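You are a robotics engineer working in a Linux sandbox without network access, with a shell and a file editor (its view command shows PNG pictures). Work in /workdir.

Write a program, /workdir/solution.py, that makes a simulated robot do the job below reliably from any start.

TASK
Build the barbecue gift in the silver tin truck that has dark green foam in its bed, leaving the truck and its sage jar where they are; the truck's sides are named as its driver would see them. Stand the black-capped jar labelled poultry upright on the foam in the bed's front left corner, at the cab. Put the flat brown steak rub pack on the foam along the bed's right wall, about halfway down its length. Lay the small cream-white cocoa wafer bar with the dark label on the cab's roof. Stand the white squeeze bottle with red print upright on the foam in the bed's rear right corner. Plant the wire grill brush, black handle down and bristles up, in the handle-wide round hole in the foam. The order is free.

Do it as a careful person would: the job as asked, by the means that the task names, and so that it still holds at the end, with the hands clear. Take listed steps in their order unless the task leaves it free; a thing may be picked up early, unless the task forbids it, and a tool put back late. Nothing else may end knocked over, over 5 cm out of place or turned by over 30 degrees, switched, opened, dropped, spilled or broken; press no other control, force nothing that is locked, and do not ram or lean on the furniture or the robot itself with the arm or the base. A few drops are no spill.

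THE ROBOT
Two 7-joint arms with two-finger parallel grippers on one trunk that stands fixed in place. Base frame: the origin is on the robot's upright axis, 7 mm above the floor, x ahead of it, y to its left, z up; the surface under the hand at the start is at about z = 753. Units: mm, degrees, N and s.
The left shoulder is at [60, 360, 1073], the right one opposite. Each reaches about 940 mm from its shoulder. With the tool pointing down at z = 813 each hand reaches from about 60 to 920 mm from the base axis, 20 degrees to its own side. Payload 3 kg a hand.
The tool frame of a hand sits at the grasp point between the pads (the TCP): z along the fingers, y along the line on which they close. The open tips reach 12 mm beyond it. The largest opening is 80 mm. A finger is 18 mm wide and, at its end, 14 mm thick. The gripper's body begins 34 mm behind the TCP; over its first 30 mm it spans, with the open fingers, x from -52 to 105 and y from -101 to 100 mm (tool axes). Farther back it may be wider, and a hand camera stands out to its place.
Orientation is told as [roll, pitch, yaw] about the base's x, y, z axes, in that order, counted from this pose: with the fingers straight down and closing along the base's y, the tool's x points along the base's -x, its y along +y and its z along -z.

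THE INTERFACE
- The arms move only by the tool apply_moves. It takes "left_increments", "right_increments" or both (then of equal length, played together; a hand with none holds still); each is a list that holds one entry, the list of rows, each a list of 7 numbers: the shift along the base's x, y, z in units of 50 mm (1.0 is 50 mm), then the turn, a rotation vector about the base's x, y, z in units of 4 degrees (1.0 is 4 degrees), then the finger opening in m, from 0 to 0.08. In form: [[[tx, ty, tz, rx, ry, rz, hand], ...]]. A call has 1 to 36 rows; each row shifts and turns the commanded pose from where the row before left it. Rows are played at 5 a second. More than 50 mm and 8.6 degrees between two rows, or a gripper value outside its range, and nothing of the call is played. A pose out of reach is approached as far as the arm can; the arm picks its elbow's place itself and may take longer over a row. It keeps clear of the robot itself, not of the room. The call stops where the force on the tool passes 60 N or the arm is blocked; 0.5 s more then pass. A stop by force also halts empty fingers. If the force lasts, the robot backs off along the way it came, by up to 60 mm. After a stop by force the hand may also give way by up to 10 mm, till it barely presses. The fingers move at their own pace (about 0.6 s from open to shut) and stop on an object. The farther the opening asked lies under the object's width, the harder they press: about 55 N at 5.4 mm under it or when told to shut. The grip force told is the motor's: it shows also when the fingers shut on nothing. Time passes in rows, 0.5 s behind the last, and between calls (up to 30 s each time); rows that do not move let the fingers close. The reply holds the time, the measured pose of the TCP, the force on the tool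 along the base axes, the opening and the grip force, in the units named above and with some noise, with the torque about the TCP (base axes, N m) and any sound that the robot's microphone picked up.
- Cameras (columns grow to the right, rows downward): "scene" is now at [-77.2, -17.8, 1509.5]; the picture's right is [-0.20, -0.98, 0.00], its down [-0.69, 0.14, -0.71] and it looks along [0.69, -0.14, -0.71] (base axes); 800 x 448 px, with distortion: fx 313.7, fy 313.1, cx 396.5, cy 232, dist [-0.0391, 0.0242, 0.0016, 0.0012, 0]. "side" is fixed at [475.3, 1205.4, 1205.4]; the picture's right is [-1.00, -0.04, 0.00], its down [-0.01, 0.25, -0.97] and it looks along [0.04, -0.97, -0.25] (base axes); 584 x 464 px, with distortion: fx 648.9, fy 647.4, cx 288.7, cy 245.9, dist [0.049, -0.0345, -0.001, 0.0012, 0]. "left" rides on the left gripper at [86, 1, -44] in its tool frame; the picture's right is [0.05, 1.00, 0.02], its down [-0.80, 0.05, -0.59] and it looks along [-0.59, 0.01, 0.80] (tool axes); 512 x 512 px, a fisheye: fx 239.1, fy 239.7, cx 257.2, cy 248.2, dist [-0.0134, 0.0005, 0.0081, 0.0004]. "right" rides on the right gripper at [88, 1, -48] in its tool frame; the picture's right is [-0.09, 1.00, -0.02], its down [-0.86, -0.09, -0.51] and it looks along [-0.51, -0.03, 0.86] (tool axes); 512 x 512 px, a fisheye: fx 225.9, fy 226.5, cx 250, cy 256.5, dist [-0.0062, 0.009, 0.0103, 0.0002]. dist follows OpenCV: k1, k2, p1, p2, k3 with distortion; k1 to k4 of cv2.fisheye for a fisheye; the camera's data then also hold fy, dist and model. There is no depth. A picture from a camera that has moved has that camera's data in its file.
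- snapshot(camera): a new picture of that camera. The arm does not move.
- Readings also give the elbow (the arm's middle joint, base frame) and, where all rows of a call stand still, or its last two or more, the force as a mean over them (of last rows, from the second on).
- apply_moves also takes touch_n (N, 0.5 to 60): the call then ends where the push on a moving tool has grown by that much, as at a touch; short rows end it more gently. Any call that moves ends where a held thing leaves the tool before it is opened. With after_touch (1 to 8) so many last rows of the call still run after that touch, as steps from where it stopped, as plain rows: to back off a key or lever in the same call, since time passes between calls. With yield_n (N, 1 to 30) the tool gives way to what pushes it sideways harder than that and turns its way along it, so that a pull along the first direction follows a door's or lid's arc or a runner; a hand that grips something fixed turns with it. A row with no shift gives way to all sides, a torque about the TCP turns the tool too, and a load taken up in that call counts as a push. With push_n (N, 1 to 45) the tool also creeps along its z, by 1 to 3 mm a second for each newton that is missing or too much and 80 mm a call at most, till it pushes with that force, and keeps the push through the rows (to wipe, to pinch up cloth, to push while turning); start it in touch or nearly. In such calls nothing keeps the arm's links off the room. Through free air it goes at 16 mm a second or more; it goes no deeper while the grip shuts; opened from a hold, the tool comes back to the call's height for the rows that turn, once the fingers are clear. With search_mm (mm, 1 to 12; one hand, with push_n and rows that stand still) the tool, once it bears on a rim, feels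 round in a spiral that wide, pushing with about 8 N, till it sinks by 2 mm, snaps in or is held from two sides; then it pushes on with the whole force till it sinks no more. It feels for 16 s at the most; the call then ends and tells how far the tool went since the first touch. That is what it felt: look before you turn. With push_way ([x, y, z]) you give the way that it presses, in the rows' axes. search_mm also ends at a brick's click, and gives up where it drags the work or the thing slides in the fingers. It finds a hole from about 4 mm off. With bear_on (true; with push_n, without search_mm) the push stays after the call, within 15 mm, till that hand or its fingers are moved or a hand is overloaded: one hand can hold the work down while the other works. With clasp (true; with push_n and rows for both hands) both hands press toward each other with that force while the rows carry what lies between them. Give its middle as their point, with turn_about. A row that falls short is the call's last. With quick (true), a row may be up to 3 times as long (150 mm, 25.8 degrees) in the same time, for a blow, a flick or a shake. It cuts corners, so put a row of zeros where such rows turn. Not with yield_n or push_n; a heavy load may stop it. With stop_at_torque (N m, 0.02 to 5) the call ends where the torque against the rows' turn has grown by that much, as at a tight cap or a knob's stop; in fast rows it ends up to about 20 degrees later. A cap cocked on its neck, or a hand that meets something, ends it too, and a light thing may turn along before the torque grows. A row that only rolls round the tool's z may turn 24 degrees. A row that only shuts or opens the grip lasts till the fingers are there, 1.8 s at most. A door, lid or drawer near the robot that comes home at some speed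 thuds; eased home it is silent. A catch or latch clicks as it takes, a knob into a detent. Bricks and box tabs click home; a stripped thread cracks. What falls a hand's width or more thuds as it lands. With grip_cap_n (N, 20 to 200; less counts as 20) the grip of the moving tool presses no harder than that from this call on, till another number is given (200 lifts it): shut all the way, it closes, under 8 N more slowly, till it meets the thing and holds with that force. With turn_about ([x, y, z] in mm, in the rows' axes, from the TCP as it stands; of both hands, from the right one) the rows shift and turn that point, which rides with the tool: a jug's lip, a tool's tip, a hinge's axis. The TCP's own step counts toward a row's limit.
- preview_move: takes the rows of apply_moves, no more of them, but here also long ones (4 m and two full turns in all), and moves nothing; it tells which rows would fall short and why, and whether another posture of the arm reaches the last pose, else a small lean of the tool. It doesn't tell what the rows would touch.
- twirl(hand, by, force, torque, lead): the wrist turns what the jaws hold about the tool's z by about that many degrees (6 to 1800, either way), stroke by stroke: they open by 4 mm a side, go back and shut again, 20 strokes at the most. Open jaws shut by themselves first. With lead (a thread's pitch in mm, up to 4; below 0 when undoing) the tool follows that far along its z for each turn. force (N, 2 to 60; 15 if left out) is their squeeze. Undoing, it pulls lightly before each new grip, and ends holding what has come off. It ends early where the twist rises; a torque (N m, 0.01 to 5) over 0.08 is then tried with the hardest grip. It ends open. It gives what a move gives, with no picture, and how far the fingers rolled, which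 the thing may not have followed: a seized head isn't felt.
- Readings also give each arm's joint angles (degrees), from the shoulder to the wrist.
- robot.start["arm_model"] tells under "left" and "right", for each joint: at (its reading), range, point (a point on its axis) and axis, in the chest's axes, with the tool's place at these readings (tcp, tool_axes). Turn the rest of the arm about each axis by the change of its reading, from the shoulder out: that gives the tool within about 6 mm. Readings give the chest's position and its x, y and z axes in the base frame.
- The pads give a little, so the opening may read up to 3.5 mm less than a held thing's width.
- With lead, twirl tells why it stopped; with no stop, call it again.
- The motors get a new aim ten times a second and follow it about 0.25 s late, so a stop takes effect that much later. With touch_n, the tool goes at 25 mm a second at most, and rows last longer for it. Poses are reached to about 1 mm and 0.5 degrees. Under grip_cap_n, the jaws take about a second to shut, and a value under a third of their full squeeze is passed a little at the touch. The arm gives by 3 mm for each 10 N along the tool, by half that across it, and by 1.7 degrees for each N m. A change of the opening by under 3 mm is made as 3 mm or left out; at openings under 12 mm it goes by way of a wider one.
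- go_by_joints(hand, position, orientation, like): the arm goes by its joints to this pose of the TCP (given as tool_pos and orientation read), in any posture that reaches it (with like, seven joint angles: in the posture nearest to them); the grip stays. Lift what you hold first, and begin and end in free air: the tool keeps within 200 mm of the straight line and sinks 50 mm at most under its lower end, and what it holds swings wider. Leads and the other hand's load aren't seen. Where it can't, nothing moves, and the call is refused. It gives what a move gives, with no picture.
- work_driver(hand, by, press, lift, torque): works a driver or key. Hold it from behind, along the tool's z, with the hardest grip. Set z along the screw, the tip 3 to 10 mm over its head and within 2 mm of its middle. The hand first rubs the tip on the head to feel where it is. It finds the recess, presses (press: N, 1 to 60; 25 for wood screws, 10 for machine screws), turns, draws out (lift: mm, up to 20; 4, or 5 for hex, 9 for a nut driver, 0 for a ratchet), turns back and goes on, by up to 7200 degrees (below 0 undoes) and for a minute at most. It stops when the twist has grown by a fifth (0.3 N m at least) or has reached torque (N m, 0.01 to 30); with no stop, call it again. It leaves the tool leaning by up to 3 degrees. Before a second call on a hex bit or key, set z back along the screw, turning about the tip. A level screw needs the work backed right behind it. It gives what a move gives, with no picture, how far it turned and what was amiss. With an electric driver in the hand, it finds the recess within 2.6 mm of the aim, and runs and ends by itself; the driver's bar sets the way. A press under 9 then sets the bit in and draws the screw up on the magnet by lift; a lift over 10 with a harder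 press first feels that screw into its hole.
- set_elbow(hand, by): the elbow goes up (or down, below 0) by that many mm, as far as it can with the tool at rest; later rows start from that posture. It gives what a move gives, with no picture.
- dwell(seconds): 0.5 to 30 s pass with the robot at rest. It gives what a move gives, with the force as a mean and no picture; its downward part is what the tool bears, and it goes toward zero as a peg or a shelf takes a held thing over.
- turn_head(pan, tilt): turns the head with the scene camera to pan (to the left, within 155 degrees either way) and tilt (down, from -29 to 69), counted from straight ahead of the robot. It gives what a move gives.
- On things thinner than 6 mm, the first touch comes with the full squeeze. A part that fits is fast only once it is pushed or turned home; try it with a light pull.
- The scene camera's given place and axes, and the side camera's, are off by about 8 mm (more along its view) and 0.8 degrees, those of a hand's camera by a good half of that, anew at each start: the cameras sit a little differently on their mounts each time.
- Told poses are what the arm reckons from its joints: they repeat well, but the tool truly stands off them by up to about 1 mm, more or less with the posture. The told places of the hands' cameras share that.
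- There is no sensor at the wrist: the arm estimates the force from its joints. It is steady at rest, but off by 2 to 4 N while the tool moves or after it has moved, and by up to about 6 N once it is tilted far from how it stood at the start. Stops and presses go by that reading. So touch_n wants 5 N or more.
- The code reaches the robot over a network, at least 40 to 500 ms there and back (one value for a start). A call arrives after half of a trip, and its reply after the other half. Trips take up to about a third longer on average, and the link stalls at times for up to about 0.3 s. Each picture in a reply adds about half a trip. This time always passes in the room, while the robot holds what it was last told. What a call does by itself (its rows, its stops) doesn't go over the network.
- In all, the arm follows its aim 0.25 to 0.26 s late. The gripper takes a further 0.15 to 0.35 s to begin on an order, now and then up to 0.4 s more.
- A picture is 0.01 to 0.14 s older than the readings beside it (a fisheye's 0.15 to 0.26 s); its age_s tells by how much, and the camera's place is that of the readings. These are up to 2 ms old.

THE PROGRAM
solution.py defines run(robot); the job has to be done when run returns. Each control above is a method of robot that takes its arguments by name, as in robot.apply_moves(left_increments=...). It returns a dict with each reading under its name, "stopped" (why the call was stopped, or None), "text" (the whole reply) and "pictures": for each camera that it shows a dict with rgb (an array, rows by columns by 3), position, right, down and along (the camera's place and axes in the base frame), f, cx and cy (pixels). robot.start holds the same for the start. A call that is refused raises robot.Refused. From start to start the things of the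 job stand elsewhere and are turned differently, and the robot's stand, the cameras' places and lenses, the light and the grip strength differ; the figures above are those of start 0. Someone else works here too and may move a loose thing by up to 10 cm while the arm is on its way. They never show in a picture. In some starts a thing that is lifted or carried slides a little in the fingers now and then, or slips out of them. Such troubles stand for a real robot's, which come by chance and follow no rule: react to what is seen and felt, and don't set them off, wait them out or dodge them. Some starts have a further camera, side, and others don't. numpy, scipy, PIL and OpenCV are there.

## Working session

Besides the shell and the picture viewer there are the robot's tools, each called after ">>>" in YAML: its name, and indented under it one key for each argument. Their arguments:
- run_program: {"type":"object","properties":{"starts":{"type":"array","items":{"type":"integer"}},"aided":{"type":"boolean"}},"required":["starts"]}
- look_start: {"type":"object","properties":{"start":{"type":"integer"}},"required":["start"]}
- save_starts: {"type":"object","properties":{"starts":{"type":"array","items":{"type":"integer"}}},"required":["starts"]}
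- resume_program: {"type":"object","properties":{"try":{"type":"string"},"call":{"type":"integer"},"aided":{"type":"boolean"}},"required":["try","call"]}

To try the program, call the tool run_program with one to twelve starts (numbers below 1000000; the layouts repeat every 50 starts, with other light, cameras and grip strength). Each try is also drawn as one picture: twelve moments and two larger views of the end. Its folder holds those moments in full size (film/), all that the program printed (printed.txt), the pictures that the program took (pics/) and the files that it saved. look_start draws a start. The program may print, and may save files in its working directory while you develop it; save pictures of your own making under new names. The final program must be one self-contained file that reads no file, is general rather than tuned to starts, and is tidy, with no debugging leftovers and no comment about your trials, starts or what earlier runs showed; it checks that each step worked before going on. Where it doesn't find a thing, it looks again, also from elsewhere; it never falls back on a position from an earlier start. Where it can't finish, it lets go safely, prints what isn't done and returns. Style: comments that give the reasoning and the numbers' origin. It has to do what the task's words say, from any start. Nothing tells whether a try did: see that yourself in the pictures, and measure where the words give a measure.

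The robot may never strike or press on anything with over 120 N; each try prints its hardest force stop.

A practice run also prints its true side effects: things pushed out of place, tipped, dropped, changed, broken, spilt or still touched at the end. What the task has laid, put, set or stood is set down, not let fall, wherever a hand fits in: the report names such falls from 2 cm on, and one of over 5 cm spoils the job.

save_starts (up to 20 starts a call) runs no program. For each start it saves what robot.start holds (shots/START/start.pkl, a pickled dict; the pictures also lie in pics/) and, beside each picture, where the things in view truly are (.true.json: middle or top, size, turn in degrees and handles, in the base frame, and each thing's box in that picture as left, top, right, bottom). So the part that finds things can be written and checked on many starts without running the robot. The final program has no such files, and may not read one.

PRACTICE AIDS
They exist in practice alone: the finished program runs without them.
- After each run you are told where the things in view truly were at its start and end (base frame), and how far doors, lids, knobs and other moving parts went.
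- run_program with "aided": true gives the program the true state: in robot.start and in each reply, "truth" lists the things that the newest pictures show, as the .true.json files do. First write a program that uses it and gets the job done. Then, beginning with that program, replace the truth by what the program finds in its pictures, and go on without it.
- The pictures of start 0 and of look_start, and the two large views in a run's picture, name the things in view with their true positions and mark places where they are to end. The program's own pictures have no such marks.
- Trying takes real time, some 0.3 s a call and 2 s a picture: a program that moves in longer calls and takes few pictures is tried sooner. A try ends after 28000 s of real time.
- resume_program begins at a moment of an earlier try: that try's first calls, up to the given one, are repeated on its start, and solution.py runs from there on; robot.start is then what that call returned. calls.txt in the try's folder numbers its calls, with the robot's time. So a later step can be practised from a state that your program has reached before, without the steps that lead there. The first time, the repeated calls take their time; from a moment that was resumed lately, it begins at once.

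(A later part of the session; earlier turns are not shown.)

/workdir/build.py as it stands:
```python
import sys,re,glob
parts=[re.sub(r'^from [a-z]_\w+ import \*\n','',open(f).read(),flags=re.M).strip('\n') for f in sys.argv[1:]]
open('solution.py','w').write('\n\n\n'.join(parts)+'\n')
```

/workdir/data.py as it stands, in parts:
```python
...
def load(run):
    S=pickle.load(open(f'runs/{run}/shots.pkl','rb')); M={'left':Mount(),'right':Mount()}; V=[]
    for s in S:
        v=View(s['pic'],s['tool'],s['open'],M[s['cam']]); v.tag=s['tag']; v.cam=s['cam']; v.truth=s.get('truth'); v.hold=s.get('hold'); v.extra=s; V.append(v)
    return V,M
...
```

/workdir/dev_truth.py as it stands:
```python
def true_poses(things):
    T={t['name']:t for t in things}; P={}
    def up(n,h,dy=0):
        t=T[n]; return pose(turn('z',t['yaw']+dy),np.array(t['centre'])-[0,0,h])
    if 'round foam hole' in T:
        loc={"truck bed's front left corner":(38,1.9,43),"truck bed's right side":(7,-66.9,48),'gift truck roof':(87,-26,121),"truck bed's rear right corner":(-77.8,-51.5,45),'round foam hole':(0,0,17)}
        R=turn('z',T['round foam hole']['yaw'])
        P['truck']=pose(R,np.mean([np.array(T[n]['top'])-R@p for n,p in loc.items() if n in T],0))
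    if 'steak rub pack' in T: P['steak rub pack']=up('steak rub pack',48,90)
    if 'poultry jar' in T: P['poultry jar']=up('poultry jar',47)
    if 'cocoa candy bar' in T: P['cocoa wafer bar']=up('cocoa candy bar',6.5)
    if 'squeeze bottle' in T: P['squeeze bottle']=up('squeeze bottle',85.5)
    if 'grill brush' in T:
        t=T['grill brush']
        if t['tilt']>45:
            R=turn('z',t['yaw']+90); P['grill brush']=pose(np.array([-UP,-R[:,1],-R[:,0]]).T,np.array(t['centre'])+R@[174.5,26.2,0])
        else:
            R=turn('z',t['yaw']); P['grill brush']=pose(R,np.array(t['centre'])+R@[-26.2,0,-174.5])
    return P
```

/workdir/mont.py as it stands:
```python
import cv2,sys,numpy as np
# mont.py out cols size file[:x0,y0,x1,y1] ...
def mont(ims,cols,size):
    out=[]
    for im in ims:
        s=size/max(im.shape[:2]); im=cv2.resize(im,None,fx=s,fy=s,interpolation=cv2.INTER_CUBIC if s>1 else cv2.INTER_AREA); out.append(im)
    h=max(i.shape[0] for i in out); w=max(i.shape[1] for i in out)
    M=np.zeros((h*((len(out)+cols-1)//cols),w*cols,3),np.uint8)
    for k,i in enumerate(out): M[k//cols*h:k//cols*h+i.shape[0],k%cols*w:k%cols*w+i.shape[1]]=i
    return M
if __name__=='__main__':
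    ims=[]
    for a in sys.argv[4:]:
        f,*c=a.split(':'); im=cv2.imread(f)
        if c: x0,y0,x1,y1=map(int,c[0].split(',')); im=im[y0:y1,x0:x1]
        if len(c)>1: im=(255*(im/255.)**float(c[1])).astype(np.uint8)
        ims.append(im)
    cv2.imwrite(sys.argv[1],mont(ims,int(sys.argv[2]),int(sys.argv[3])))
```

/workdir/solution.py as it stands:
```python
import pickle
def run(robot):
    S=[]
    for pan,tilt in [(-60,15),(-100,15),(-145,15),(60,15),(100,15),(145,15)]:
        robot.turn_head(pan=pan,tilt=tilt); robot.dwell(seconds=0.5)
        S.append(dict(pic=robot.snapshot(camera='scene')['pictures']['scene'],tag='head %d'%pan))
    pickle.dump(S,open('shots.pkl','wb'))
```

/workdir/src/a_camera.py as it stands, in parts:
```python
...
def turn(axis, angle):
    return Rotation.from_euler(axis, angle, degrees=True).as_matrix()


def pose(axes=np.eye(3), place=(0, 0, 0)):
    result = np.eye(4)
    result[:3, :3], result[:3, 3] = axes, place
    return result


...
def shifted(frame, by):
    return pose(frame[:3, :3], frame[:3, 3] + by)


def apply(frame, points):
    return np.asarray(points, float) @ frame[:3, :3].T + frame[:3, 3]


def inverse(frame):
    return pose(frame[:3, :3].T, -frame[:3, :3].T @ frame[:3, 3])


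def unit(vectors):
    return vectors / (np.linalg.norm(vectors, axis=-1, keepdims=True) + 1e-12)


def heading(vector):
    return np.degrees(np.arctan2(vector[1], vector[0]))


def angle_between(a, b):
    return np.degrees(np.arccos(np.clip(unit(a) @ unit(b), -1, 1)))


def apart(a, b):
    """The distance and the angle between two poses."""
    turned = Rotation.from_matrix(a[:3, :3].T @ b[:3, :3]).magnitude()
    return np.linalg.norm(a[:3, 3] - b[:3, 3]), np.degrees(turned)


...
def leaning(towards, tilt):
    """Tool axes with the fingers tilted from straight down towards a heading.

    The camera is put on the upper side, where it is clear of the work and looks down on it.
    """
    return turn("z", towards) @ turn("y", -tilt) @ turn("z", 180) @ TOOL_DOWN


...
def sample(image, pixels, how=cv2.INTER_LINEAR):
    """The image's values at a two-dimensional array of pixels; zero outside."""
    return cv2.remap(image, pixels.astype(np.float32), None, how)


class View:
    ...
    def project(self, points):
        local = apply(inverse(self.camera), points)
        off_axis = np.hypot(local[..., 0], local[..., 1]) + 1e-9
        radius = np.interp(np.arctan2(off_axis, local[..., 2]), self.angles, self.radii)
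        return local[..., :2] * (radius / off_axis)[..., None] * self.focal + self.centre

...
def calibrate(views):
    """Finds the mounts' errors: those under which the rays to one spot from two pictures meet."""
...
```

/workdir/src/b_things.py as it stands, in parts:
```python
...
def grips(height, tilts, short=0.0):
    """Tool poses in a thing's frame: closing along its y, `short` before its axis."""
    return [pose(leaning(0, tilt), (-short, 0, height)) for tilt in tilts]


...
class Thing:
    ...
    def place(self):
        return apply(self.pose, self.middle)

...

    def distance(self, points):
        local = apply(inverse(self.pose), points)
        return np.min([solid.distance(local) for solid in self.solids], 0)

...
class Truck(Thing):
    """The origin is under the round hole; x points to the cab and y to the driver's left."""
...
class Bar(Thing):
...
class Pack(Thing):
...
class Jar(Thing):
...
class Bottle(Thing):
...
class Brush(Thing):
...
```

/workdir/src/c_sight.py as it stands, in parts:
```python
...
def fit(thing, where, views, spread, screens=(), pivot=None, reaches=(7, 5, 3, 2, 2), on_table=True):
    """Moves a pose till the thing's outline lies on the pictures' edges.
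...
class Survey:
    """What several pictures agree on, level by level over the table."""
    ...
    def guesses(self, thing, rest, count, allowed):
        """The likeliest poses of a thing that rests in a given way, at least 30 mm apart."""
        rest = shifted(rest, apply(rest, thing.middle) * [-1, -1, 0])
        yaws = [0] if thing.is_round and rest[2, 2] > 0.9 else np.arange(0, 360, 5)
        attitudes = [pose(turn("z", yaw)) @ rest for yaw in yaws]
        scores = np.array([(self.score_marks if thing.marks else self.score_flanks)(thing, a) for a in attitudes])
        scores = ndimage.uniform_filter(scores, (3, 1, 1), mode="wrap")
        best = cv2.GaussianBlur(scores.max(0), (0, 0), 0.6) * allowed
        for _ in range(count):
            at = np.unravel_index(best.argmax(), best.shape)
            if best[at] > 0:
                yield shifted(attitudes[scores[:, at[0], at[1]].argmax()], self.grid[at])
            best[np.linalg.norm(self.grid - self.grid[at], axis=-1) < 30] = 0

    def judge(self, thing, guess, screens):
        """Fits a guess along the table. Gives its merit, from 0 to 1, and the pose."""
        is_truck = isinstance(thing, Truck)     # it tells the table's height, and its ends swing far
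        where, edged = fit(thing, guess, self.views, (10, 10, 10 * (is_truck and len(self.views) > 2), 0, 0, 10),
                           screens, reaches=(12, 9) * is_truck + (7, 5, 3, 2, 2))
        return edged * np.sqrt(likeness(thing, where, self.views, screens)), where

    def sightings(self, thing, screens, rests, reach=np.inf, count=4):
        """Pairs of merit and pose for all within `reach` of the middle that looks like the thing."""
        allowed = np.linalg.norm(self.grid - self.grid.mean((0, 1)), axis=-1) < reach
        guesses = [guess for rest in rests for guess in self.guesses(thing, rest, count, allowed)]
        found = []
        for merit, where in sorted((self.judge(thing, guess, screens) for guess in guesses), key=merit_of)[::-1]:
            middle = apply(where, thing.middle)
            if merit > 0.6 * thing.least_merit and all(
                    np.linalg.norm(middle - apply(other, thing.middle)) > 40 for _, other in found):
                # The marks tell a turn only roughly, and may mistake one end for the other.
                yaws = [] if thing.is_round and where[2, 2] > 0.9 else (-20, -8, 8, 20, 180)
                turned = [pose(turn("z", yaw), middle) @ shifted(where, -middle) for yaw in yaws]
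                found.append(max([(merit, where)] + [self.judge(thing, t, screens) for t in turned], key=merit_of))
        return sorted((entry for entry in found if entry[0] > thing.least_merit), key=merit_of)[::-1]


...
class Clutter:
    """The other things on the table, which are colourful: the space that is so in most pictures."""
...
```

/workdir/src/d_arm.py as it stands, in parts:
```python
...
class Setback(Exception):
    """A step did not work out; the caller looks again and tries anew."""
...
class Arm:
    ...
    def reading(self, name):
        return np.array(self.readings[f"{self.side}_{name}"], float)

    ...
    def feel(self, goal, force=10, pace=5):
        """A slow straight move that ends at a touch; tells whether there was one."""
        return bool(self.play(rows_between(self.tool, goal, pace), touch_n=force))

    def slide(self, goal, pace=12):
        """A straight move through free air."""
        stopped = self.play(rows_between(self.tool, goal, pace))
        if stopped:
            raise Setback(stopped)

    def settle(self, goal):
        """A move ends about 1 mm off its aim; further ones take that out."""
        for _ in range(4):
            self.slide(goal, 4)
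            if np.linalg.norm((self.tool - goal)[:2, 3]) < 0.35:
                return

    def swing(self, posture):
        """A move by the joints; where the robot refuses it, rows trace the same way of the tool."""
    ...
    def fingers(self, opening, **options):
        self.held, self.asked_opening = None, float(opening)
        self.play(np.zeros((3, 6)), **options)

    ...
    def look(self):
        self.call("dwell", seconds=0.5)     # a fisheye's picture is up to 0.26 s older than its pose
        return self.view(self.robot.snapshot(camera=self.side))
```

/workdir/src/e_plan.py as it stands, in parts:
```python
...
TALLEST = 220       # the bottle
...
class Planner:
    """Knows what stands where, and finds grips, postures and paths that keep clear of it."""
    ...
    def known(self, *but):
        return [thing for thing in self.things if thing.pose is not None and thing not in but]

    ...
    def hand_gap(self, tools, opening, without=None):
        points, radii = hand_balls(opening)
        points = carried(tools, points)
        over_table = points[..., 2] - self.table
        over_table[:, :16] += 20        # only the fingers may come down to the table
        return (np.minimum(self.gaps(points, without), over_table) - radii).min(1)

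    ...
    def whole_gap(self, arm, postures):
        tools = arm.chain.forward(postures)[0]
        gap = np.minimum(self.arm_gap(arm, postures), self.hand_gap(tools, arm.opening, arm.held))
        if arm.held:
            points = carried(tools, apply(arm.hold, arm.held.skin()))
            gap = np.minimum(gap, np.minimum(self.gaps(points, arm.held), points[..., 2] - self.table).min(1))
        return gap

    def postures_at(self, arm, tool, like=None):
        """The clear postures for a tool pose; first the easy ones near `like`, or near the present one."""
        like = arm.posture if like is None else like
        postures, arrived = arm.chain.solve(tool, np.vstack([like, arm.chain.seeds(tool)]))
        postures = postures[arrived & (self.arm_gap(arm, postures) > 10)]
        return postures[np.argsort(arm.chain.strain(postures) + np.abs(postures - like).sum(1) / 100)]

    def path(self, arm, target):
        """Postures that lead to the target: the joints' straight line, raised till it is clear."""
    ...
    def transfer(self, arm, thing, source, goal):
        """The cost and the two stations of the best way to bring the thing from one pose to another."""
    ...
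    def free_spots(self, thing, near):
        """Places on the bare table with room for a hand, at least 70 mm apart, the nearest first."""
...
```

View /workdir/v/a.png

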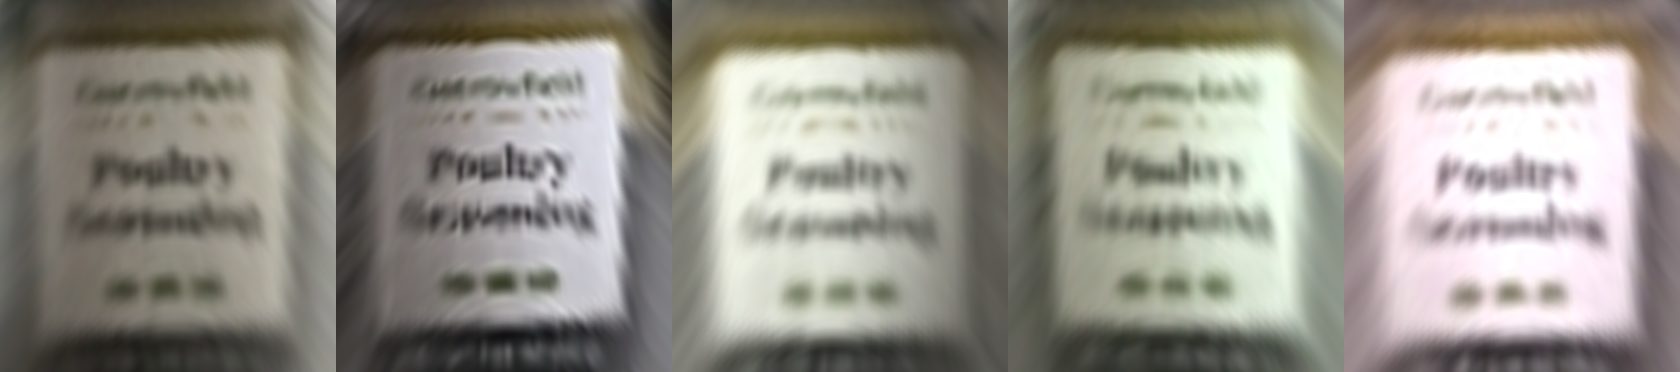

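```bash
cd /workdir && cat >> src/c_sight.py <<'EOF'


def unrolled(jar, view, bearings, heights):
    """The brightness of the jar's side, laid flat, and how squarely each spot of it is seen."""
    angle, height = np.meshgrid(np.radians(bearings), heights)
    outward = np.dstack([np.cos(angle), np.sin(angle), 0 * angle])
    points = jar.pose[:3, 3] + 21.2 * outward + height[..., None] * UP
    pixels = view.project(points)
    facing = (unit(view.eye - points) * outward).sum(2) * sample(view.open_sight, pixels)
    return sample(view.rgb / view.white, pixels, cv2.INTER_CUBIC).mean(2), facing


def label_bearing(jar, views):
    """Where the white label, 115 degrees of the dark jar's round, most likely faces."""
    bearings = np.arange(0, 360, 3)
    light, count = 0.4 * 0.01, 0.01     # a side that no picture shows counts as middling grey
    for view in views:
        grey, facing = unrolled(jar, view, bearings, np.arange(22, 62, 4))
        weight = np.maximum(0, facing - 0.25) * (300 / np.linalg.norm(view.eye - jar.place)) ** 2
        light, count = light + (np.minimum(grey, 0.6) * weight).mean(0), count + weight.mean(0)
    return bearings[ndimage.uniform_filter1d(light / count, 115 // 3, mode="wrap").argmax()]


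def reads_poultry(jar, view):
    return 1.0 * (jar.place[1] > 0)
EOF
cat > src/f_job.py <<'EOF'
from e_plan import *
# ----------------------------------------------------------------------------------------------
# The job
# ----------------------------------------------------------------------------------------------

TABLE = 760         # about the height that the task gives; the truck's fit tells it exactly
OVERHEAD = 280      # the hands' height over the table while they look for things

# Hand poses (x, y, heading, tilt) from which the cameras see all the table in reach, each part of
# it from several sides. The last of each arm is out of the other arm's way.
ROUND_OF_LOOKS = {"right": [(500, -130, 110, 10), (680, -330, -20, 0), (510, -480, -90, 10)],
                  "left": [(700, 200, 170, 5), (660, -20, 90, 25), (420, 60, 20, 30), (500, 480, 10, 25)]}

# Where to try a thing that stands on its seat's rim: 19 spots of a honeycomb, the middle first.
PECKS = sorted((np.array([i + j / 2, 0.87 * j, 0]) for i in range(-2, 3) for j in range(-2, 3) if abs(i + j) < 3),
               key=np.linalg.norm)


class Job:
    def __init__(self, robot):
        self.robot = robot
        readings = dict(robot.start)
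        self.left, self.right = self.arms = [Arm(robot, side, readings) for side in ("left", "right")]
        self.truck = Truck()
        # The low things first: the tall ones would be in the hand's way.
        self.gifts = [Bar(), Pack(), Jar(), Bottle(), Brush()]
        self.planner = Planner(self.arms, [self.truck, *self.gifts], TABLE)
        self.views = [arm.view(robot.start) for arm in self.arms]

    # --- Getting about -------------------------------------------------------------------------

    def go(self, arm, tool, like=None):
        """Brings the hand to a pose through free air; tells whether there was a way."""
        postures = self.planner.postures_at(arm, tool, like)
        if len(postures) and self.planner.whole_gap(arm, postures[:1])[0] > 0:
            for posture in postures[:6]:
                knots = self.planner.path(arm, posture)
                if knots is not None:
                    for knot in knots:
                        arm.swing(knot)
                    return True
        return False

    def must_go(self, arm, tool, like=None):
        if not self.go(arm, tool, like):
            raise Setback("no clear way for the arm")

    def overhead(self, x, y, towards, tilt):
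        return pose(leaning(towards, tilt), (x, y, self.planner.table + OVERHEAD))

    def park(self, arm):
        tool = self.overhead(*ROUND_OF_LOOKS[arm.side][-1])
        if apart(arm.tool, tool)[0] > 25:
            self.must_go(arm, tool)

    def make_way(self, arm):
        self.park(self.right if arm is self.left else self.left)

    def nearest_arm(self, place):
        """The left one does what it can reach with ease, since it is the nearer to the truck."""
        return self.left if np.linalg.norm((place - self.left.chain.shoulder)[:2]) < 760 or place[1] > -100 \
            else self.right

    # --- Looking -------------------------------------------------------------------------------

    def look_at(self, arm, place, headings, count, height):
        """Pictures of a place from the first `count` headings that the arm can get to."""
        views = []
        for towards in headings:
            # With this tilt the camera is 70 mm short of the place, which shows ahead of the fingers.
            tool = pose(leaning(towards, 38), (*place[:2], self.planner.table + height))
            if len(views) < count and self.go(arm, shifted(tool, turn("z", towards) @ [-110, 0, 0])):
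                views.append(arm.look())
        return views

    def look_round(self):
        views = []
        for arm in (self.right, self.left):
            self.make_way(arm)
            views += [arm.look() for spot in ROUND_OF_LOOKS[arm.side] if self.go(arm, self.overhead(*spot))]
        return views

    def look_into_truck(self, count):
        self.make_way(self.left)
        headings = heading(self.truck.pose[:3, 0]) + np.array([-130, -70, -20, -100, -160, -45])
        is_low = self.planner.clutter is not None and not any(g.placed for g in self.gifts[3:])
        return self.look_at(self.left, self.truck.place, headings, count, 200 if is_low else OVERHEAD - 15)

    def sightings(self, thing, survey, rests, **limits):
        """Where the survey shows the thing; what is known to be another thing doesn't count."""
        others = self.planner.known(thing)
        return [(merit, where) for merit, where in survey.sightings(thing, others, rests, **limits)
                if all(other.placed or other.distance(apply(where, thing.middle)) > 0 for other in others)]

    def survey(self):
        """Calibrates the cameras and finds the truck, the table's height and all that is on it."""
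        planner = self.planner
        self.views += self.look_round()
        calibrate(self.views)
        found = self.sightings(self.truck, Survey(self.views, planner.table), self.truck.rests)
        if not found:
            raise Setback("no truck in sight")
        self.truck.pose = found[0][1]
        self.views += self.look_into_truck(3)
        calibrate(self.views)
        self.truck.pose = fit(self.truck, self.truck.pose, self.views, (5, 5, 5, 0, 0, 3))[0]
        planner.table = self.truck.pose[2, 3]
        survey = Survey(self.views, planner.table)
        jars = []
        for thing in self.gifts[::-1]:      # the tall things first: they hide the others
            found = self.sightings(thing, survey, thing.rests[:1], count=7)
            if isinstance(thing, Jar):
                jars = [Jar(where) for _, where in found]
                planner.things += jars
            elif found:
                thing.pose = found[0][1]
        planner.clutter = Clutter(survey, planner.known())

    def choose_jar(self, thing):
        """Reads the labels of the black-capped jars, the nearest first, till one says Poultry."""
        jars = [jar for jar in self.planner.known(thing) if isinstance(jar, Jar)]
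        for jar in sorted(jars, key=lambda jar: np.linalg.norm(jar.place - self.left.tool[:3, 3])):
            if self.read_label(jar) > 0.5:
                self.planner.things.remove(jar)
                thing.pose = jar.pose
                return
        raise Setback("no jar reads Poultry")

    def read_label(self, jar):
        arm = self.nearest_arm(jar.place)
        self.make_way(arm)
        views, best = [], 0.0
        while len(views) < 3:
            bearing = label_bearing(jar, self.views + views)
            # With the fingers down before the jar, the camera looks at its label from between them.
            tools = (pose(leaning(bearing + aside, 0), jar.pose[:3, 3] + turn("z", bearing + aside) @ [out, 0, up])
                     for out, up in ((50, 95), (35, 125), (40, 175)) for aside in (0, 20, -20))
            if not any(self.planner.hand_gap(tool[None], arm.opening)[0] > 12 and self.go(arm, tool) for tool in tools):
                break
            views.append(arm.look())
            self.follow(jar, views[-1])
            best = max(best, reads_poultry(jar, views[-1]))
            seen_from = (views[-1].eye - jar.place) * [1, 1, 0]
            if angle_between(seen_from, turn("z", label_bearing(jar, self.views + views))[:, 0]) < 25:
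                break
        return best

    def follow(self, thing, view):
        """Updates a thing's pose from a near picture; tells whether it still is where it was."""
        survey = Survey([view], self.planner.table, thing.place, (400, 400))
        merit, where = survey.judge(thing, thing.pose, self.planner.known(thing))
        rests = [rest for rest in thing.rests if abs(rest[2, 2] - thing.pose[2, 2]) < 0.5]
        found = self.sightings(thing, survey, rests, reach=130, count=2)
        if found and found[0][0] > merit + 0.08:
            merit, where = found[0]
        if merit < thing.least_merit:
            raise Setback("it is no longer in sight")
        distance, angle = apart(where, thing.pose)
        thing.pose = where
        return distance < 8 and angle < 10

    def search(self, thing):
        """Looks for a thing round its last place, then all over the table."""
        found = []
        if thing.pose is not None:
            arm = self.nearest_arm(thing.place)
            self.make_way(arm)
            headings = heading(thing.place - arm.chain.shoulder) + np.array([-80, 0, 80, -40, 40, 130, -130])
            views = self.look_at(arm, thing.place, headings, 3, OVERHEAD - 15)
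            if views:
                found = self.sightings(thing, Survey(views, self.planner.table, thing.place, (500, 500)),
                                       thing.rests, reach=300)
        if not found:
            found = self.sightings(thing, Survey(self.look_round(), self.planner.table), thing.rests, count=7)
        if not found:
            raise Setback("it is nowhere to be seen")
        thing.pose = found[0][1]

    def track_truck(self, views, held=None):
        """The truck rolls at a light touch, so its pose is taken anew for each thing that goes in."""
        where, edged = fit(self.truck, self.truck.pose, views, (8, 8, 0, 0, 0, 3), self.planner.known(self.truck),
                           reaches=(9, 7, 5, 3, 2, 2))
        if edged < 0.6:
            return False
        for thing in self.gifts:
            if thing.placed:
                thing.pose = where @ inverse(self.truck.pose) @ thing.pose
        self.truck.pose = where
        return True

    # --- Handling ------------------------------------------------------------------------------

    def plan(self, thing):
        """An arm and two stations: into the truck if one grip does it, else to a better place on the table."""
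        planner, goal = self.planner, self.truck.pose @ thing.goal
        self.make_way(self.left)
        cost, take, give = planner.transfer(self.left, thing, thing.pose, goal)
        if cost > 14 and thing.rests[0][2, 2] > 0.9:
            near = np.array([480, 60, planner.table])
            stages = [pose(turn("z", heading(spot - self.left.chain.shoulder)), spot)
                      for spot in itertools.islice(planner.free_spots(thing, near), 8)]
            stages = [(planner.transfer(self.left, thing, stage, goal)[0], stage) for stage in stages]
            for arm in self.arms:
                self.make_way(arm)
                for onward, stage in sorted(stages, key=merit_of):
                    if onward < cost - 3:
                        staging = planner.transfer(arm, thing, thing.pose, stage)
                        if staging[0] < min(cost - 3, 16):
                            return arm, staging[1], staging[2], False
            self.make_way(self.left)
        if take is None:
            raise Setback("no grip reaches it")
        return self.left, take, give, True

    def pick_up(self, arm, thing, take):
        """Tells whether the thing is in the hand; if not, it has been moved and needs a new plan."""
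        arm.fingers(thing.gape)
        planned = thing.pose
        for tool in (shifted(take.clear, 100 * UP), take.clear):
            self.must_go(arm, tool, take.posture)
            if not self.follow(thing, arm.look()):
                return False
        change = thing.pose @ inverse(planned)
        tool = change @ take.tool
        arm.slide(change @ take.clear)
        if arm.feel(tool) and apart(arm.tool, tool)[0] > 4:
            raise Setback("the fingers met something")
        arm.fingers(0, grip_cap_n=thing.squeeze)
        if not arm.grips(thing):
            raise Setback("the fingers missed it")
        hold = inverse(arm.tool) @ thing.pose
        hold[1, 3] = (inverse(tool) @ thing.pose)[1, 3]     # the fingers have pushed it to their middle
        arm.held, arm.hold = thing, hold
        arm.slide(shifted(arm.tool, 45 * UP), pace=10)
        return True

    def check_hold(self, arm):
        """Measures how the thing sits in the fingers; tells how far its foot is from where it was."""
        view = arm.look()
        arm.held.pose = view.tool @ arm.hold
        return view

    def lower(self, arm, where, recess):
        """Brings the held thing down to a pose till it is felt to stand there."""
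        tool = where @ inverse(arm.hold)
        hover = shifted(tool, (recess + 6) * UP)
        if arm.feel(hover) and arm.feel(hover):
            raise Setback("it met something on the way down")
        self.check_hold(arm)
        for peck in PECKS if recess else PECKS[:1]:
            arm.settle(shifted(hover, 1.9 * peck))
            touched = arm.feel(shifted(arm.tool, -(recess + 14) * UP), force=6, pace=1.5)
            if touched and arm.tool[2, 3] - tool[2, 3] < 3 + recess / 8:
                return
            arm.slide(shifted(arm.tool, (hover - arm.tool)[2, 3] * UP))
        raise Setback("it didn't come to stand")

    def put_down(self, arm, thing, give, in_truck):
        relative = inverse(self.truck.pose) @ give.where
        self.check_hold(arm)
        self.must_go(arm, give.above, give.posture)
        self.check_hold(arm)
        where = self.truck.pose @ relative if in_truck else give.where
        # A round thing may be spun any way in the fingers; it keeps the spin that it has.
        spin = (inverse(where) @ give.tool @ arm.hold)[:3, 0]
        self.lower(arm, where @ pose(turn("z", heading(spin))), thing.recess * in_truck)
        thing.pose, thing.placed = arm.tool @ arm.hold, in_truck
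        arm.fingers(thing.width + thing.play)
        arm.slide(shifted(arm.tool, (give.clear - give.tool)[:3, 3]), pace=10)
        arm.look()

    def deliver(self, thing):
        if thing.pose is None:
            (self.choose_jar if isinstance(thing, Jar) else self.search)(thing)
        for _ in range(5):
            arm, take, give, in_truck = self.plan(thing)
            if self.pick_up(arm, thing, take):
                self.put_down(arm, thing, give, in_truck)
                if in_truck:
                    self.track_truck(self.look_into_truck(2))
                    return

    def recover(self, thing):
        for arm in self.arms:
            if arm.held and arm.grips(arm.held):
                raise RuntimeError("still held")
            if arm.tool[2, 3] < self.planner.table + TALLEST or arm.held:
                arm.fingers(thing.gape)
                arm.slide(shifted(arm.tool, -50 * arm.tool[:3, 2]))
        self.search(thing)

    def run(self):
        self.survey()
        for thing in self.gifts:
            for _ in range(4):
                try:
                    if not thing.placed:
                        self.deliver(thing)
                except Setback as setback:
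                    print(f"{thing.name}: {setback}; trying again")
                    self.recover(thing)
        self.park(self.left)


def run(robot):
    Job(robot).run()
EOF
cat > dev.py <<'EOF'
# ---- development harness (never part of the final file)
import pickle,sys,time,traceback
np.set_printoptions(linewidth=220,suppress=True)
SH=[]; G={'truth':{}}
def log(*a):
    with open('log.txt','a') as f: print('%6.1f'%G['job'].left.readings['t'],*a,file=f)
TN={'cocoa wafer bar':'cocoa candy bar'}
def truth_of(thing):
    for t in G.get('last') or []:
        if t['name']==TN.get(thing.name,thing.name): return t
def inhand(arm):
    t=arm.held and truth_of(arm.held)
    return 'inhand %s tilt %s'%(apply(inverse(arm.tool),t['centre']).round(1),t['tilt']) if t else ''
def err(thing):
    try:
        P=true_poses(list(G['truth'].values()))[thing.name]
        return 'err %s yaw %.1f'%((thing.place-apply(P,thing.middle)).round(1),(heading(thing.pose[:3,1])-heading(P[:3,1])+90)%180-90)
    except Exception as e: return 'at %s'%(None if thing.pose is None else thing.place.round())
def wrap(cls,name):
    def deco(f):
        old=getattr(cls,name); setattr(cls,name,lambda *a,**k:f(old,*a,**k))
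    return deco
def note(reply):
    G['last']=reply.get('truth')
    for t in G['last'] or []:
        n=t['name']; o=G['truth'].get(n)
        if o and 'centre' in t and n in('poultry jar','steak rub pack','cocoa candy bar','squeeze bottle','grill brush','tin gift truck','garlic jar','paprika jar'):
            d=np.subtract(t['centre'],o['centre'])
            if np.abs(d).max()>1.5 and not any(a.held and TN.get(a.held.name,a.held.name)==n for a in G['job'].arms): log('   TRUE MOVE',n,d,'tilt',t['tilt'])
        G['truth'][n]=t
@wrap(Arm,'call')
def _(old,arm,control,**k):
    try: return old(arm,control,**k)
    finally:
        r=arm.readings; note(r)
        if control!='dwell': log('   .',arm.side[0],[f.name for f in traceback.extract_stack() if f.name not in('_','<lambda>','play')][-1],arm.tool[:3,3].round(1),arm.posture.round().astype(int),'F',arm.reading('wrist_force'),'o',arm.opening,arm.reading('grasp_force'),(r['stopped'] or '')[:30],inhand(arm))
@wrap(Arm,'view')
def _(old,arm,reply):
    v=old(arm,reply)
    if 'job' in G: note(reply)
    tag=[f.name for f in traceback.extract_stack() if f.name not in('_','<lambda>','look','look_at','<listcomp>')][-1]+' '+G.get('thing','')
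    SH.append(dict(pic=reply['pictures'][arm.side],cam=arm.side,tag=tag,tool=arm.tool,open=arm.opening,truth=reply.get('truth'),hold=arm.hold if arm.held else None,held=arm.held and arm.held.name,error=arm.mount.error,
      poses=[(type(t).__name__,t.pose,t.placed) for t in G['job'].planner.things] if 'job' in G else None))
    if 'job' in G: log('  look',len(SH)-1,tag)
    return v
@wrap(Survey,'sightings')
def _(old,s,thing,*a,**k):
    keep=thing.least_merit; thing.least_merit=keep*0.6; r=old(s,thing,*a,**k); thing.least_merit=keep
    log('  sightings',thing.name,len(s.views),[(round(float(m),2),apply(w,thing.middle).round().tolist()) for m,w in r]); return [e for e in r if e[0]>keep]
@wrap(Job,'follow')
def _(old,job,thing,view):
    r=old(job,thing,view); log(' follow',thing.name,r,err(thing)); return r
@wrap(Job,'track_truck')
def _(old,job,*a,**k):
    r=old(job,*a,**k); log(' track',r,err(job.truck)); return r
@wrap(Job,'survey')
def _(old,job):
    old(job)
    for t in job.planner.things: log('SURVEY',t.name,err(t))
@wrap(Planner,'transfer')
def _(old,p,arm,thing,*a):
    t0=time.time(); r=old(p,arm,thing,*a); log('  transfer',arm.side,thing.name,round(r[0],1),r[1] and (round(r[1].cost,1),round(r[2].cost,1),'tilt',round(angle_between(r[2].tool[:3,2],-UP)),'az',round(heading(r[2].tool[:3,2])-heading(p.things[0].pose[:3,0]))),'%.1fs'%(time.time()-t0)); return r
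@wrap(Job,'go')
def _(old,job,arm,tool,*a,**k):
    r=old(job,arm,tool,*a,**k)
    if not r: log('  NOWAY',arm.side,tool[:3,3].round(),len(job.planner.postures_at(arm,tool)),job.planner.hand_gap(tool[None],arm.opening,arm.held).round())
    return r
@wrap(Job,'deliver')
def _(old,job,thing):
    G['thing']=thing.name; log('DELIVER',thing.name)
    try: return old(job,thing)
    except Setback as e: log('SETBACK',e); raise
def result(job):
    P=true_poses(list(G['truth'].values()))
    if 'truck' in P: print('RES',' '.join('%s %s/%s'%(t.name.split()[-1],(inverse(P['truck'])@P[t.name]-t.goal)[:3,3].round().astype(int).tolist(),G['truth'][TN.get(t.name,t.name)]['tilt']) for t in job.gifts if t.name in P))
def main(job): job.run()
def run(robot):
    G['job']=job=Job(robot); note(robot.start)
    try: main(job); result(job)
    except Exception: log(traceback.format_exc()); print(traceback.format_exc()[-200:])
    finally: pickle.dump(SH,open('shots.pkl','wb'))
EOF
cat > x_labels.py <<'EOF'
def main(job):
    job.survey()
    for j in job.planner.things[6:]: job.read_label(j)
EOF
python3 build.py src/[a-f]_*.py dev_truth.py dev.py x_labels.py && python3 -c "import solution" && wc -l solution.py; df -h /workdir | tail -1; du -sh runs
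```

```text
1516 solution.py
/dev/vda        252G  1.8G   80G   3% /
311M	runs
```

>>> run_program:
  starts: [7,19]
  aided: true

```text
start 7: the program ran to its end; ended at 153 s after 75 calls; force stops 0; side effects: none; picture: runs/008_start7/film.png
truly, at the start (base frame, mm): poultry jar middle [490.0, 280.0, 805.0], turned -34.0 degrees; truck bed's front left corner top [788.0, 97.0, 801.0], turned 73.0 degrees; steak rub pack middle [326.0, -259.0, 806.0], turned 147.0 degrees; truck bed's right side top [844.0, 47.0, 806.0], turned 73.0 degrees; cocoa candy bar middle [451.0, 34.0, 765.0], turned -141.0 degrees; gift truck roof top [829.0, 136.0, 879.0], turned 73.0 degrees; squeeze bottle middle [615.0, -228.0, 844.0], turned 166.0 degrees; truck bed's rear right corner top [804.0, -30.0, 803.0], turned 73.0 degrees; grill brush middle [399.0, -64.0, 771.0], turned -100.0 degrees; round foam hole top [778.0, 60.0, 775.0], turned 73.0 degrees; nozzle tip cap middle [615.0, -228.0, 967.0], turned 166.0 degrees; cap tether middle [596.0, -236.0, 943.0]; jar cap middle [490.0, 280.0, 847.0], turned -34.0 degrees; nozzle cap middle [615.0, -228.0, 944.0], turned 166.0 degrees; nougat multipack middle [697.0, 283.0, 767.0], turned 4.0 degrees; foil heart bag middle [683.0, 360.0, 770.0], turned -6.0 degrees
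truly, at the end (base frame, mm): poultry jar middle [490.0, 280.0, 805.0], turned -34.0 degrees; truck bed's front left corner top [788.0, 97.0, 801.0], turned 73.0 degrees; steak rub pack middle [326.0, -259.0, 806.0], turned 147.0 degrees; truck bed's right side top [844.0, 47.0, 806.0], turned 73.0 degrees; cocoa candy bar middle [451.0, 34.0, 765.0], turned -141.0 degrees; gift truck roof top [829.0, 136.0, 879.0], turned 73.0 degrees; squeeze bottle middle [615.0, -228.0, 844.0], turned 166.0 degrees; truck bed's rear right corner top [804.0, -30.0, 803.0], turned 73.0 degrees; grill brush middle [399.0, -64.0, 771.0], turned -100.0 degrees; round foam hole top [778.0, 60.0, 775.0], turned 73.0 degrees; jar cap middle [711.0, -353.0, 847.0], turned -96.0 degrees; garlic jar middle [711.0, -353.0, 805.0], turned -96.0 degrees; paper shred tuft middle [605.0, -355.0, 768.0]; jar cap middle [754.0, -426.0, 847.0], turned -46.0 degrees; paprika jar middle [754.0, -426.0, 805.0], turned -46.0 degrees; cherry candy bar middle [678.0, -461.0, 765.0], turned -97.0 degrees
truly, parts that move: gift truck front left wheel turns from 0 (shut) to 360 (open) degrees: -0 at the start, -0 to -0 on the way, -0 at the end; gift truck rear left wheel turns from 0 (shut) to 360 (open) degrees: -0 at the start, -0 to -0 on the way, -0 at the end
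RES bar [-208, 333, -120]/0 pack [-425, 411, -48]/0 jar [89, 338, -43]/0 bottle [-245, 123, -44]/0 brush [-182, 156, -4]/91

start 19: the program ran to its end; ended at 143 s after 74 calls; force stops 0; side effects: none; picture: runs/008_start19/film.png
truly, at the start (base frame, mm): poultry jar middle [508.0, 488.0, 803.0], turned 14.0 degrees; truck bed's front left corner top [753.0, 259.0, 799.0], turned 74.0 degrees; steak rub pack middle [498.0, -280.0, 804.0], turned -178.0 degrees; truck bed's right side top [811.0, 210.0, 804.0], turned 74.0 degrees; cocoa candy bar middle [334.0, 316.0, 762.0], turned 154.0 degrees; gift truck roof top [794.0, 298.0, 877.0], turned 74.0 degrees; squeeze bottle middle [595.0, 83.0, 841.0], turned -100.0 degrees; truck bed's rear right corner top [773.0, 133.0, 801.0], turned 74.0 degrees; grill brush middle [377.0, 102.0, 769.0], turned -77.0 degrees; round foam hole top [745.0, 222.0, 773.0], turned 74.0 degrees; nozzle tip cap middle [595.0, 83.0, 965.0], turned -100.0 degrees; cap tether middle [604.0, 65.0, 941.0]; nozzle cap middle [595.0, 83.0, 941.0], turned -100.0 degrees; jar cap middle [508.0, 488.0, 844.0], turned 14.0 degrees; jar cap middle [720.0, 142.0, 892.0], turned -108.0 degrees; stick-on gift bow middle [448.0, 582.0, 766.0], turned -106.0 degrees
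truly, at the end (base frame, mm): poultry jar middle [508.0, 488.0, 803.0], turned 14.0 degrees; truck bed's front left corner top [753.0, 259.0, 799.0], turned 74.0 degrees; steak rub pack middle [498.0, -280.0, 804.0], turned -178.0 degrees; truck bed's right side top [811.0, 210.0, 804.0], turned 74.0 degrees; cocoa candy bar middle [334.0, 316.0, 762.0], turned 154.0 degrees; gift truck roof top [794.0, 298.0, 877.0], turned 74.0 degrees; squeeze bottle middle [595.0, 83.0, 841.0], turned -100.0 degrees; truck bed's rear right corner top [773.0, 133.0, 801.0], turned 74.0 degrees; grill brush middle [377.0, 102.0, 769.0], turned -77.0 degrees; round foam hole top [745.0, 222.0, 773.0], turned 74.0 degrees; jar cap middle [725.0, -279.0, 844.0], turned -59.0 degrees; paprika jar middle [725.0, -279.0, 803.0], turned -59.0 degrees; hot glue stick middle [743.0, -361.0, 813.0], turned 166.0 degrees; hot glue stick middle [764.0, -348.0, 813.0], turned 76.0 degrees; jar cap middle [706.0, -200.0, 844.0], turned -128.0 degrees; hot glue stick middle [755.0, -381.0, 813.0], turned -104.0 degrees
truly, parts that move: glue gun switch slides from 0 (shut) to 9 (open) mm: 0 at the start, 0 to 0 on the way, 0 at the end; gift truck front left wheel turns from 0 (shut) to 360 (open) degrees: -0 at the start, -0 to -0 on the way, -0 at the end
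RES bar [-111, 449, -122]/0 pack [-538, 171, -48]/0 jar [153, 299, -43]/0 bottle [-97, 157, -46]/0 brush [-109, 181, -4]/91
```

```bash
cd /workdir
grep -v -e '   \. ' -e ' look ' runs/008_start7/log.txt runs/008_start19/log.txt | cut -d: -f2- | cut -c1-200
cat >> data.py <<'EOF'
def loadj(run):
    V,M=load(run)
    for v in V: M[v.cam].error=v.extra['error']
    if np.allclose(M['right'].error,np.eye(4)):
        keep=M['left'].error; calibrate(V[:12]); M['left'].error=keep
    return V,M
def alltruth(V,i=None):
    T={}
    for v in V[:None if i is None else i+1]: T.update({t['name']:t for t in v.truth or []})
    return T
def runs(n): return sorted([r[5:] for r in glob.glob('runs/%03d_*'%n)],key=lambda r:int(r.split('start')[1]))
EOF
cat > t9.py <<'EOF'
from data import *
def unwrap(v,w,az,s=8):
    a=np.radians(az)+np.arange(-28,28,1/s)/21; z=np.arange(72,10,-1/s); A,Z=np.meshgrid(a,z)
    return sample(v.rgb,v.project(w+np.dstack([21.2*np.cos(A),21.2*np.sin(A),Z])),cv2.INTER_CUBIC)[:,:,::-1]
ims=[]
for r in sum([runs(int(a)) for a in sys.argv[1:]],[]):
    V,M=loadj(r); T=alltruth(V)
    for v in V:
        if 'label' in v.tag:
            t=min([t for n,t in T.items() if n.endswith(' jar')],key=lambda t:np.linalg.norm(t['centre']-apply(v.tool,[-45,0,50])))
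            ims.append(unwrap(v,np.array(t['centre'])-[0,0,47],t['yaw']-90,5)); cv2.putText(ims[-1],'%s %d'%(r[9:],(heading(v.eye-t['centre'])-t['yaw']+270)%360-180),(5,20),0,0.7,(0,255,0),2)
cv2.imwrite('v/a.png',mont(ims,8 if len(ims)>12 else 6,230))
EOF
python3 t9.py 8
```

```text
  54.9   sightings truck 9 [(0.63, [803.0, 52.0, 805.0])]
  94.3   sightings grill brush 12 [(0.56, [495.0, -55.0, 771.0])]
  94.3   sightings squeeze bottle 12 [(0.61, [614.0, -228.0, 838.0]), (0.45, [1096.0, 553.0, 838.0]), (0.37, [115.0, 377.0, 838.0]), (0.34, [823.0, -535.0, 838.0]), (0.29, [112.0, 317.0, 838.0])]
  94.3   sightings poultry jar 12 [(0.59, [489.0, 280.0, 808.0]), (0.54, [752.0, -426.0, 808.0]), (0.47, [710.0, -352.0, 808.0]), (0.26, [332.0, -243.0, 808.0])]
  94.3   sightings steak rub pack 12 [(0.53, [325.0, -258.0, 806.0])]
  94.3   sightings cocoa wafer bar 12 [(0.7, [452.0, 35.0, 764.0])]
  94.3 SURVEY truck err [-0.2 -0.   0.4] yaw -0.3
  94.3 SURVEY cocoa wafer bar err [ 0.5  0.8 -0.1] yaw -0.9
  94.3 SURVEY steak rub pack err [-1.5  1.1  0.4] yaw 3.1
  94.3 SURVEY poultry jar at None
  94.3 SURVEY squeeze bottle err [-1.  -0.1 -0.1] yaw 13.6
  94.3 SURVEY grill brush err [-1.6  0.1  0.4] yaw -0.3
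  94.3 SURVEY poultry jar err [-1.2 -0.2  0.4] yaw 37.6
  94.3 SURVEY poultry jar err [ 262.1 -706.4    0.4] yaw 36.0
  94.3 SURVEY poultry jar err [ 220.4 -632.5    0.4] yaw 33.6
 127.3   sightings poultry jar 1 []
 127.3  follow poultry jar True err [-0.2  1.   0.4] yaw 30.2
 145.0   sightings poultry jar 1 []
 145.0  follow poultry jar True err [ 263.  -704.9    0.4] yaw 26.5
 152.1   sightings poultry jar 1 []
 152.1  follow poultry jar False err [ 217.4 -632.1    0.4] yaw 47.2
  49.2   sightings truck 9 [(0.53, [770.0, 215.0, 803.0]), (0.27, [756.0, 166.0, 802.0])]
  86.1   sightings grill brush 12 [(0.57, [462.0, 148.0, 767.0])]
  86.1   sightings squeeze bottle 12 [(0.74, [595.0, 83.0, 834.0]), (0.4, [150.0, 562.0, 834.0]), (0.38, [1078.0, 724.0, 834.0]), (0.38, [1086.0, 572.0, 834.0])]
  86.1   sightings poultry jar 12 [(0.54, [507.0, 489.0, 804.0]), (0.43, [706.0, -201.0, 804.0]), (0.4, [724.0, -281.0, 804.0]), (0.25, [500.0, -267.0, 804.0])]
  86.1   sightings steak rub pack 12 [(0.58, [497.0, -278.0, 802.0])]
  86.1   sightings cocoa wafer bar 12 [(0.58, [336.0, 317.0, 760.0]), (0.38, [577.0, 419.0, 760.0]), (0.32, [740.0, -570.0, 760.0])]
  86.1 SURVEY truck err [ 0.5  0.5 -1.7] yaw -0.0
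  86.1 SURVEY cocoa wafer bar err [ 2.   1.3 -1.2] yaw -2.1
  86.1 SURVEY steak rub pack err [-0.8  2.2 -1.7] yaw 1.0
  86.1 SURVEY poultry jar at None
  86.1 SURVEY squeeze bottle err [ 0.3 -0.2 -1.2] yaw -86.2
  86.1 SURVEY grill brush err [-0.9 -0.7 -1.7] yaw -0.0
  86.1 SURVEY poultry jar err [-1.   1.  -1.7] yaw -12.7
  86.1 SURVEY poultry jar err [ 198.1 -689.5   -1.7] yaw -16.8
  86.1 SURVEY poultry jar err [ 216.3 -768.5   -1.7] yaw -13.3
 117.2   sightings poultry jar 1 [(0.22, [516.0, 470.0, 804.0])]
 117.2  follow poultry jar True err [-0.4  2.1 -1.7] yaw -14.8
 136.1   sightings poultry jar 1 []
 136.1  follow poultry jar True err [ 197.3 -687.6   -1.7] yaw -19.7
 143.2   sightings poultry jar 1 []
 143.2  follow poultry jar True err [ 216.5 -767.    -1.7] yaw -19.5Traceback (most recent call last):
  File "/workdir/t9.py", line 11, in <module>
    ims.append(unwrap(v,np.array(t['centre'])-[0,0,47],t['yaw']-90,5)); cv2.putText(ims[-1],'%s %d'%(r[9:],(heading(v.eye-t['centre'])-t['yaw']+270)%360-180),(5,20),0,0.7,(0,255,0),2)
                                                                        ~~~~~~~~~~~^^^^^^^^^^^^^^^^^^^^^^^^^^^^^^^^^^^^^^^^^^^^^^^^^^^^^^^^^^^^^^^^^^^^^^^^^^^^^^^^^^^^^^^^^^^^^^^^^^^^
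cv2.error: OpenCV(4.12.0) :-1: error: (-5:Bad argument) in function 'putText'
> Overload resolution failed:
>  - Layout of the output array img is incompatible with cv::Mat
>  - Expected Ptr<cv::UMat> for argument 'img'
```

View /workdir/v/a.png

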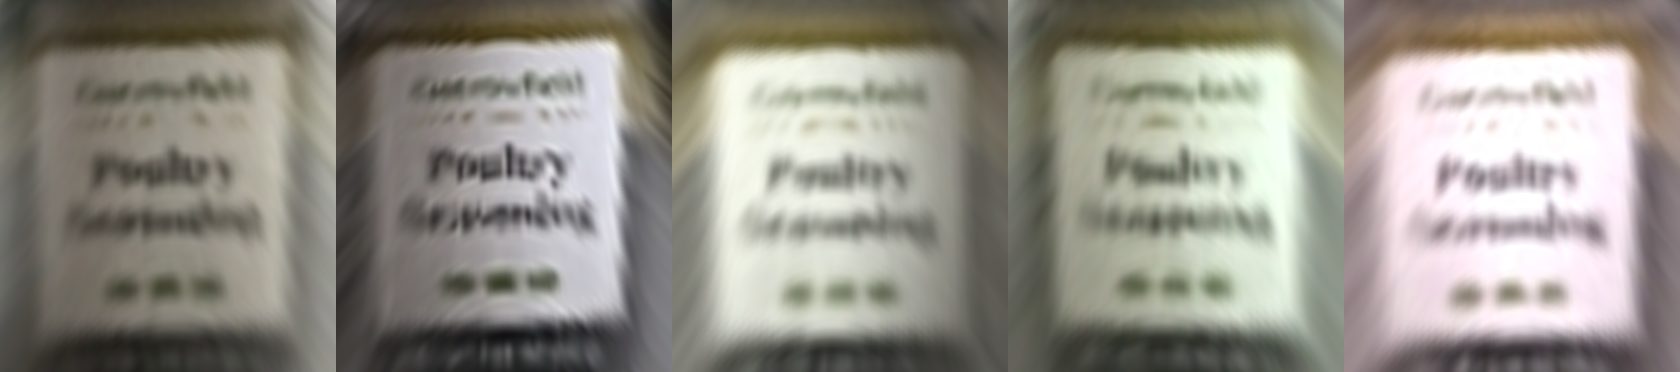

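```bash
cd /workdir && sed -i 's/cv2.INTER_CUBIC)\[:,:,::-1\]$/cv2.INTER_CUBIC)[:,:,::-1].copy()/' t9.py && cp t9.py labels.py && python3 labels.py 8 && python3 - <<'EOF'
s=open('src/c_sight.py').read()
s=s.replace('''        where, edged = fit(thing, guess, self.views, (10, 10, 10 * (is_truck and len(self.views) > 2), 0, 0, 10),
                           screens, reaches=(12, 9) * is_truck + (7, 5, 3, 2, 2))
''','''        spread = 10, 10, 10 * (is_truck and len(self.views) > 2), 0, 0, 10 * thing.has_heading(guess)
        where, edged = fit(thing, guess, self.views, spread, screens, reaches=(12, 9) * is_truck + (7, 5, 3, 2, 2))
''')
s=s.replace("yaws = [0] if thing.is_round and rest[2, 2] > 0.9 else np.arange(0, 360, 5)","yaws = np.arange(0, 360, 5) if thing.has_heading(rest) else [0]")
s=s.replace("yaws = [] if thing.is_round and where[2, 2] > 0.9 else (-20, -8, 8, 20, 180)","yaws = (-20, -8, 8, 20, 180) if thing.has_heading(where) else ()")
open('src/c_sight.py','w').write(s)
s=open('src/b_things.py').read()
s=s.replace('''    def distance(self, points):
        local''','''    def has_heading(self, where):
        return not self.is_round or where[2, 2] < 0.9

    def distance(self, points):
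        local''')
open('src/b_things.py','w').write(s)
EOF
python3 build.py src/[a-f]_*.py dev_truth.py dev.py && python3 -c "import solution"
```

```text
(no output)
```

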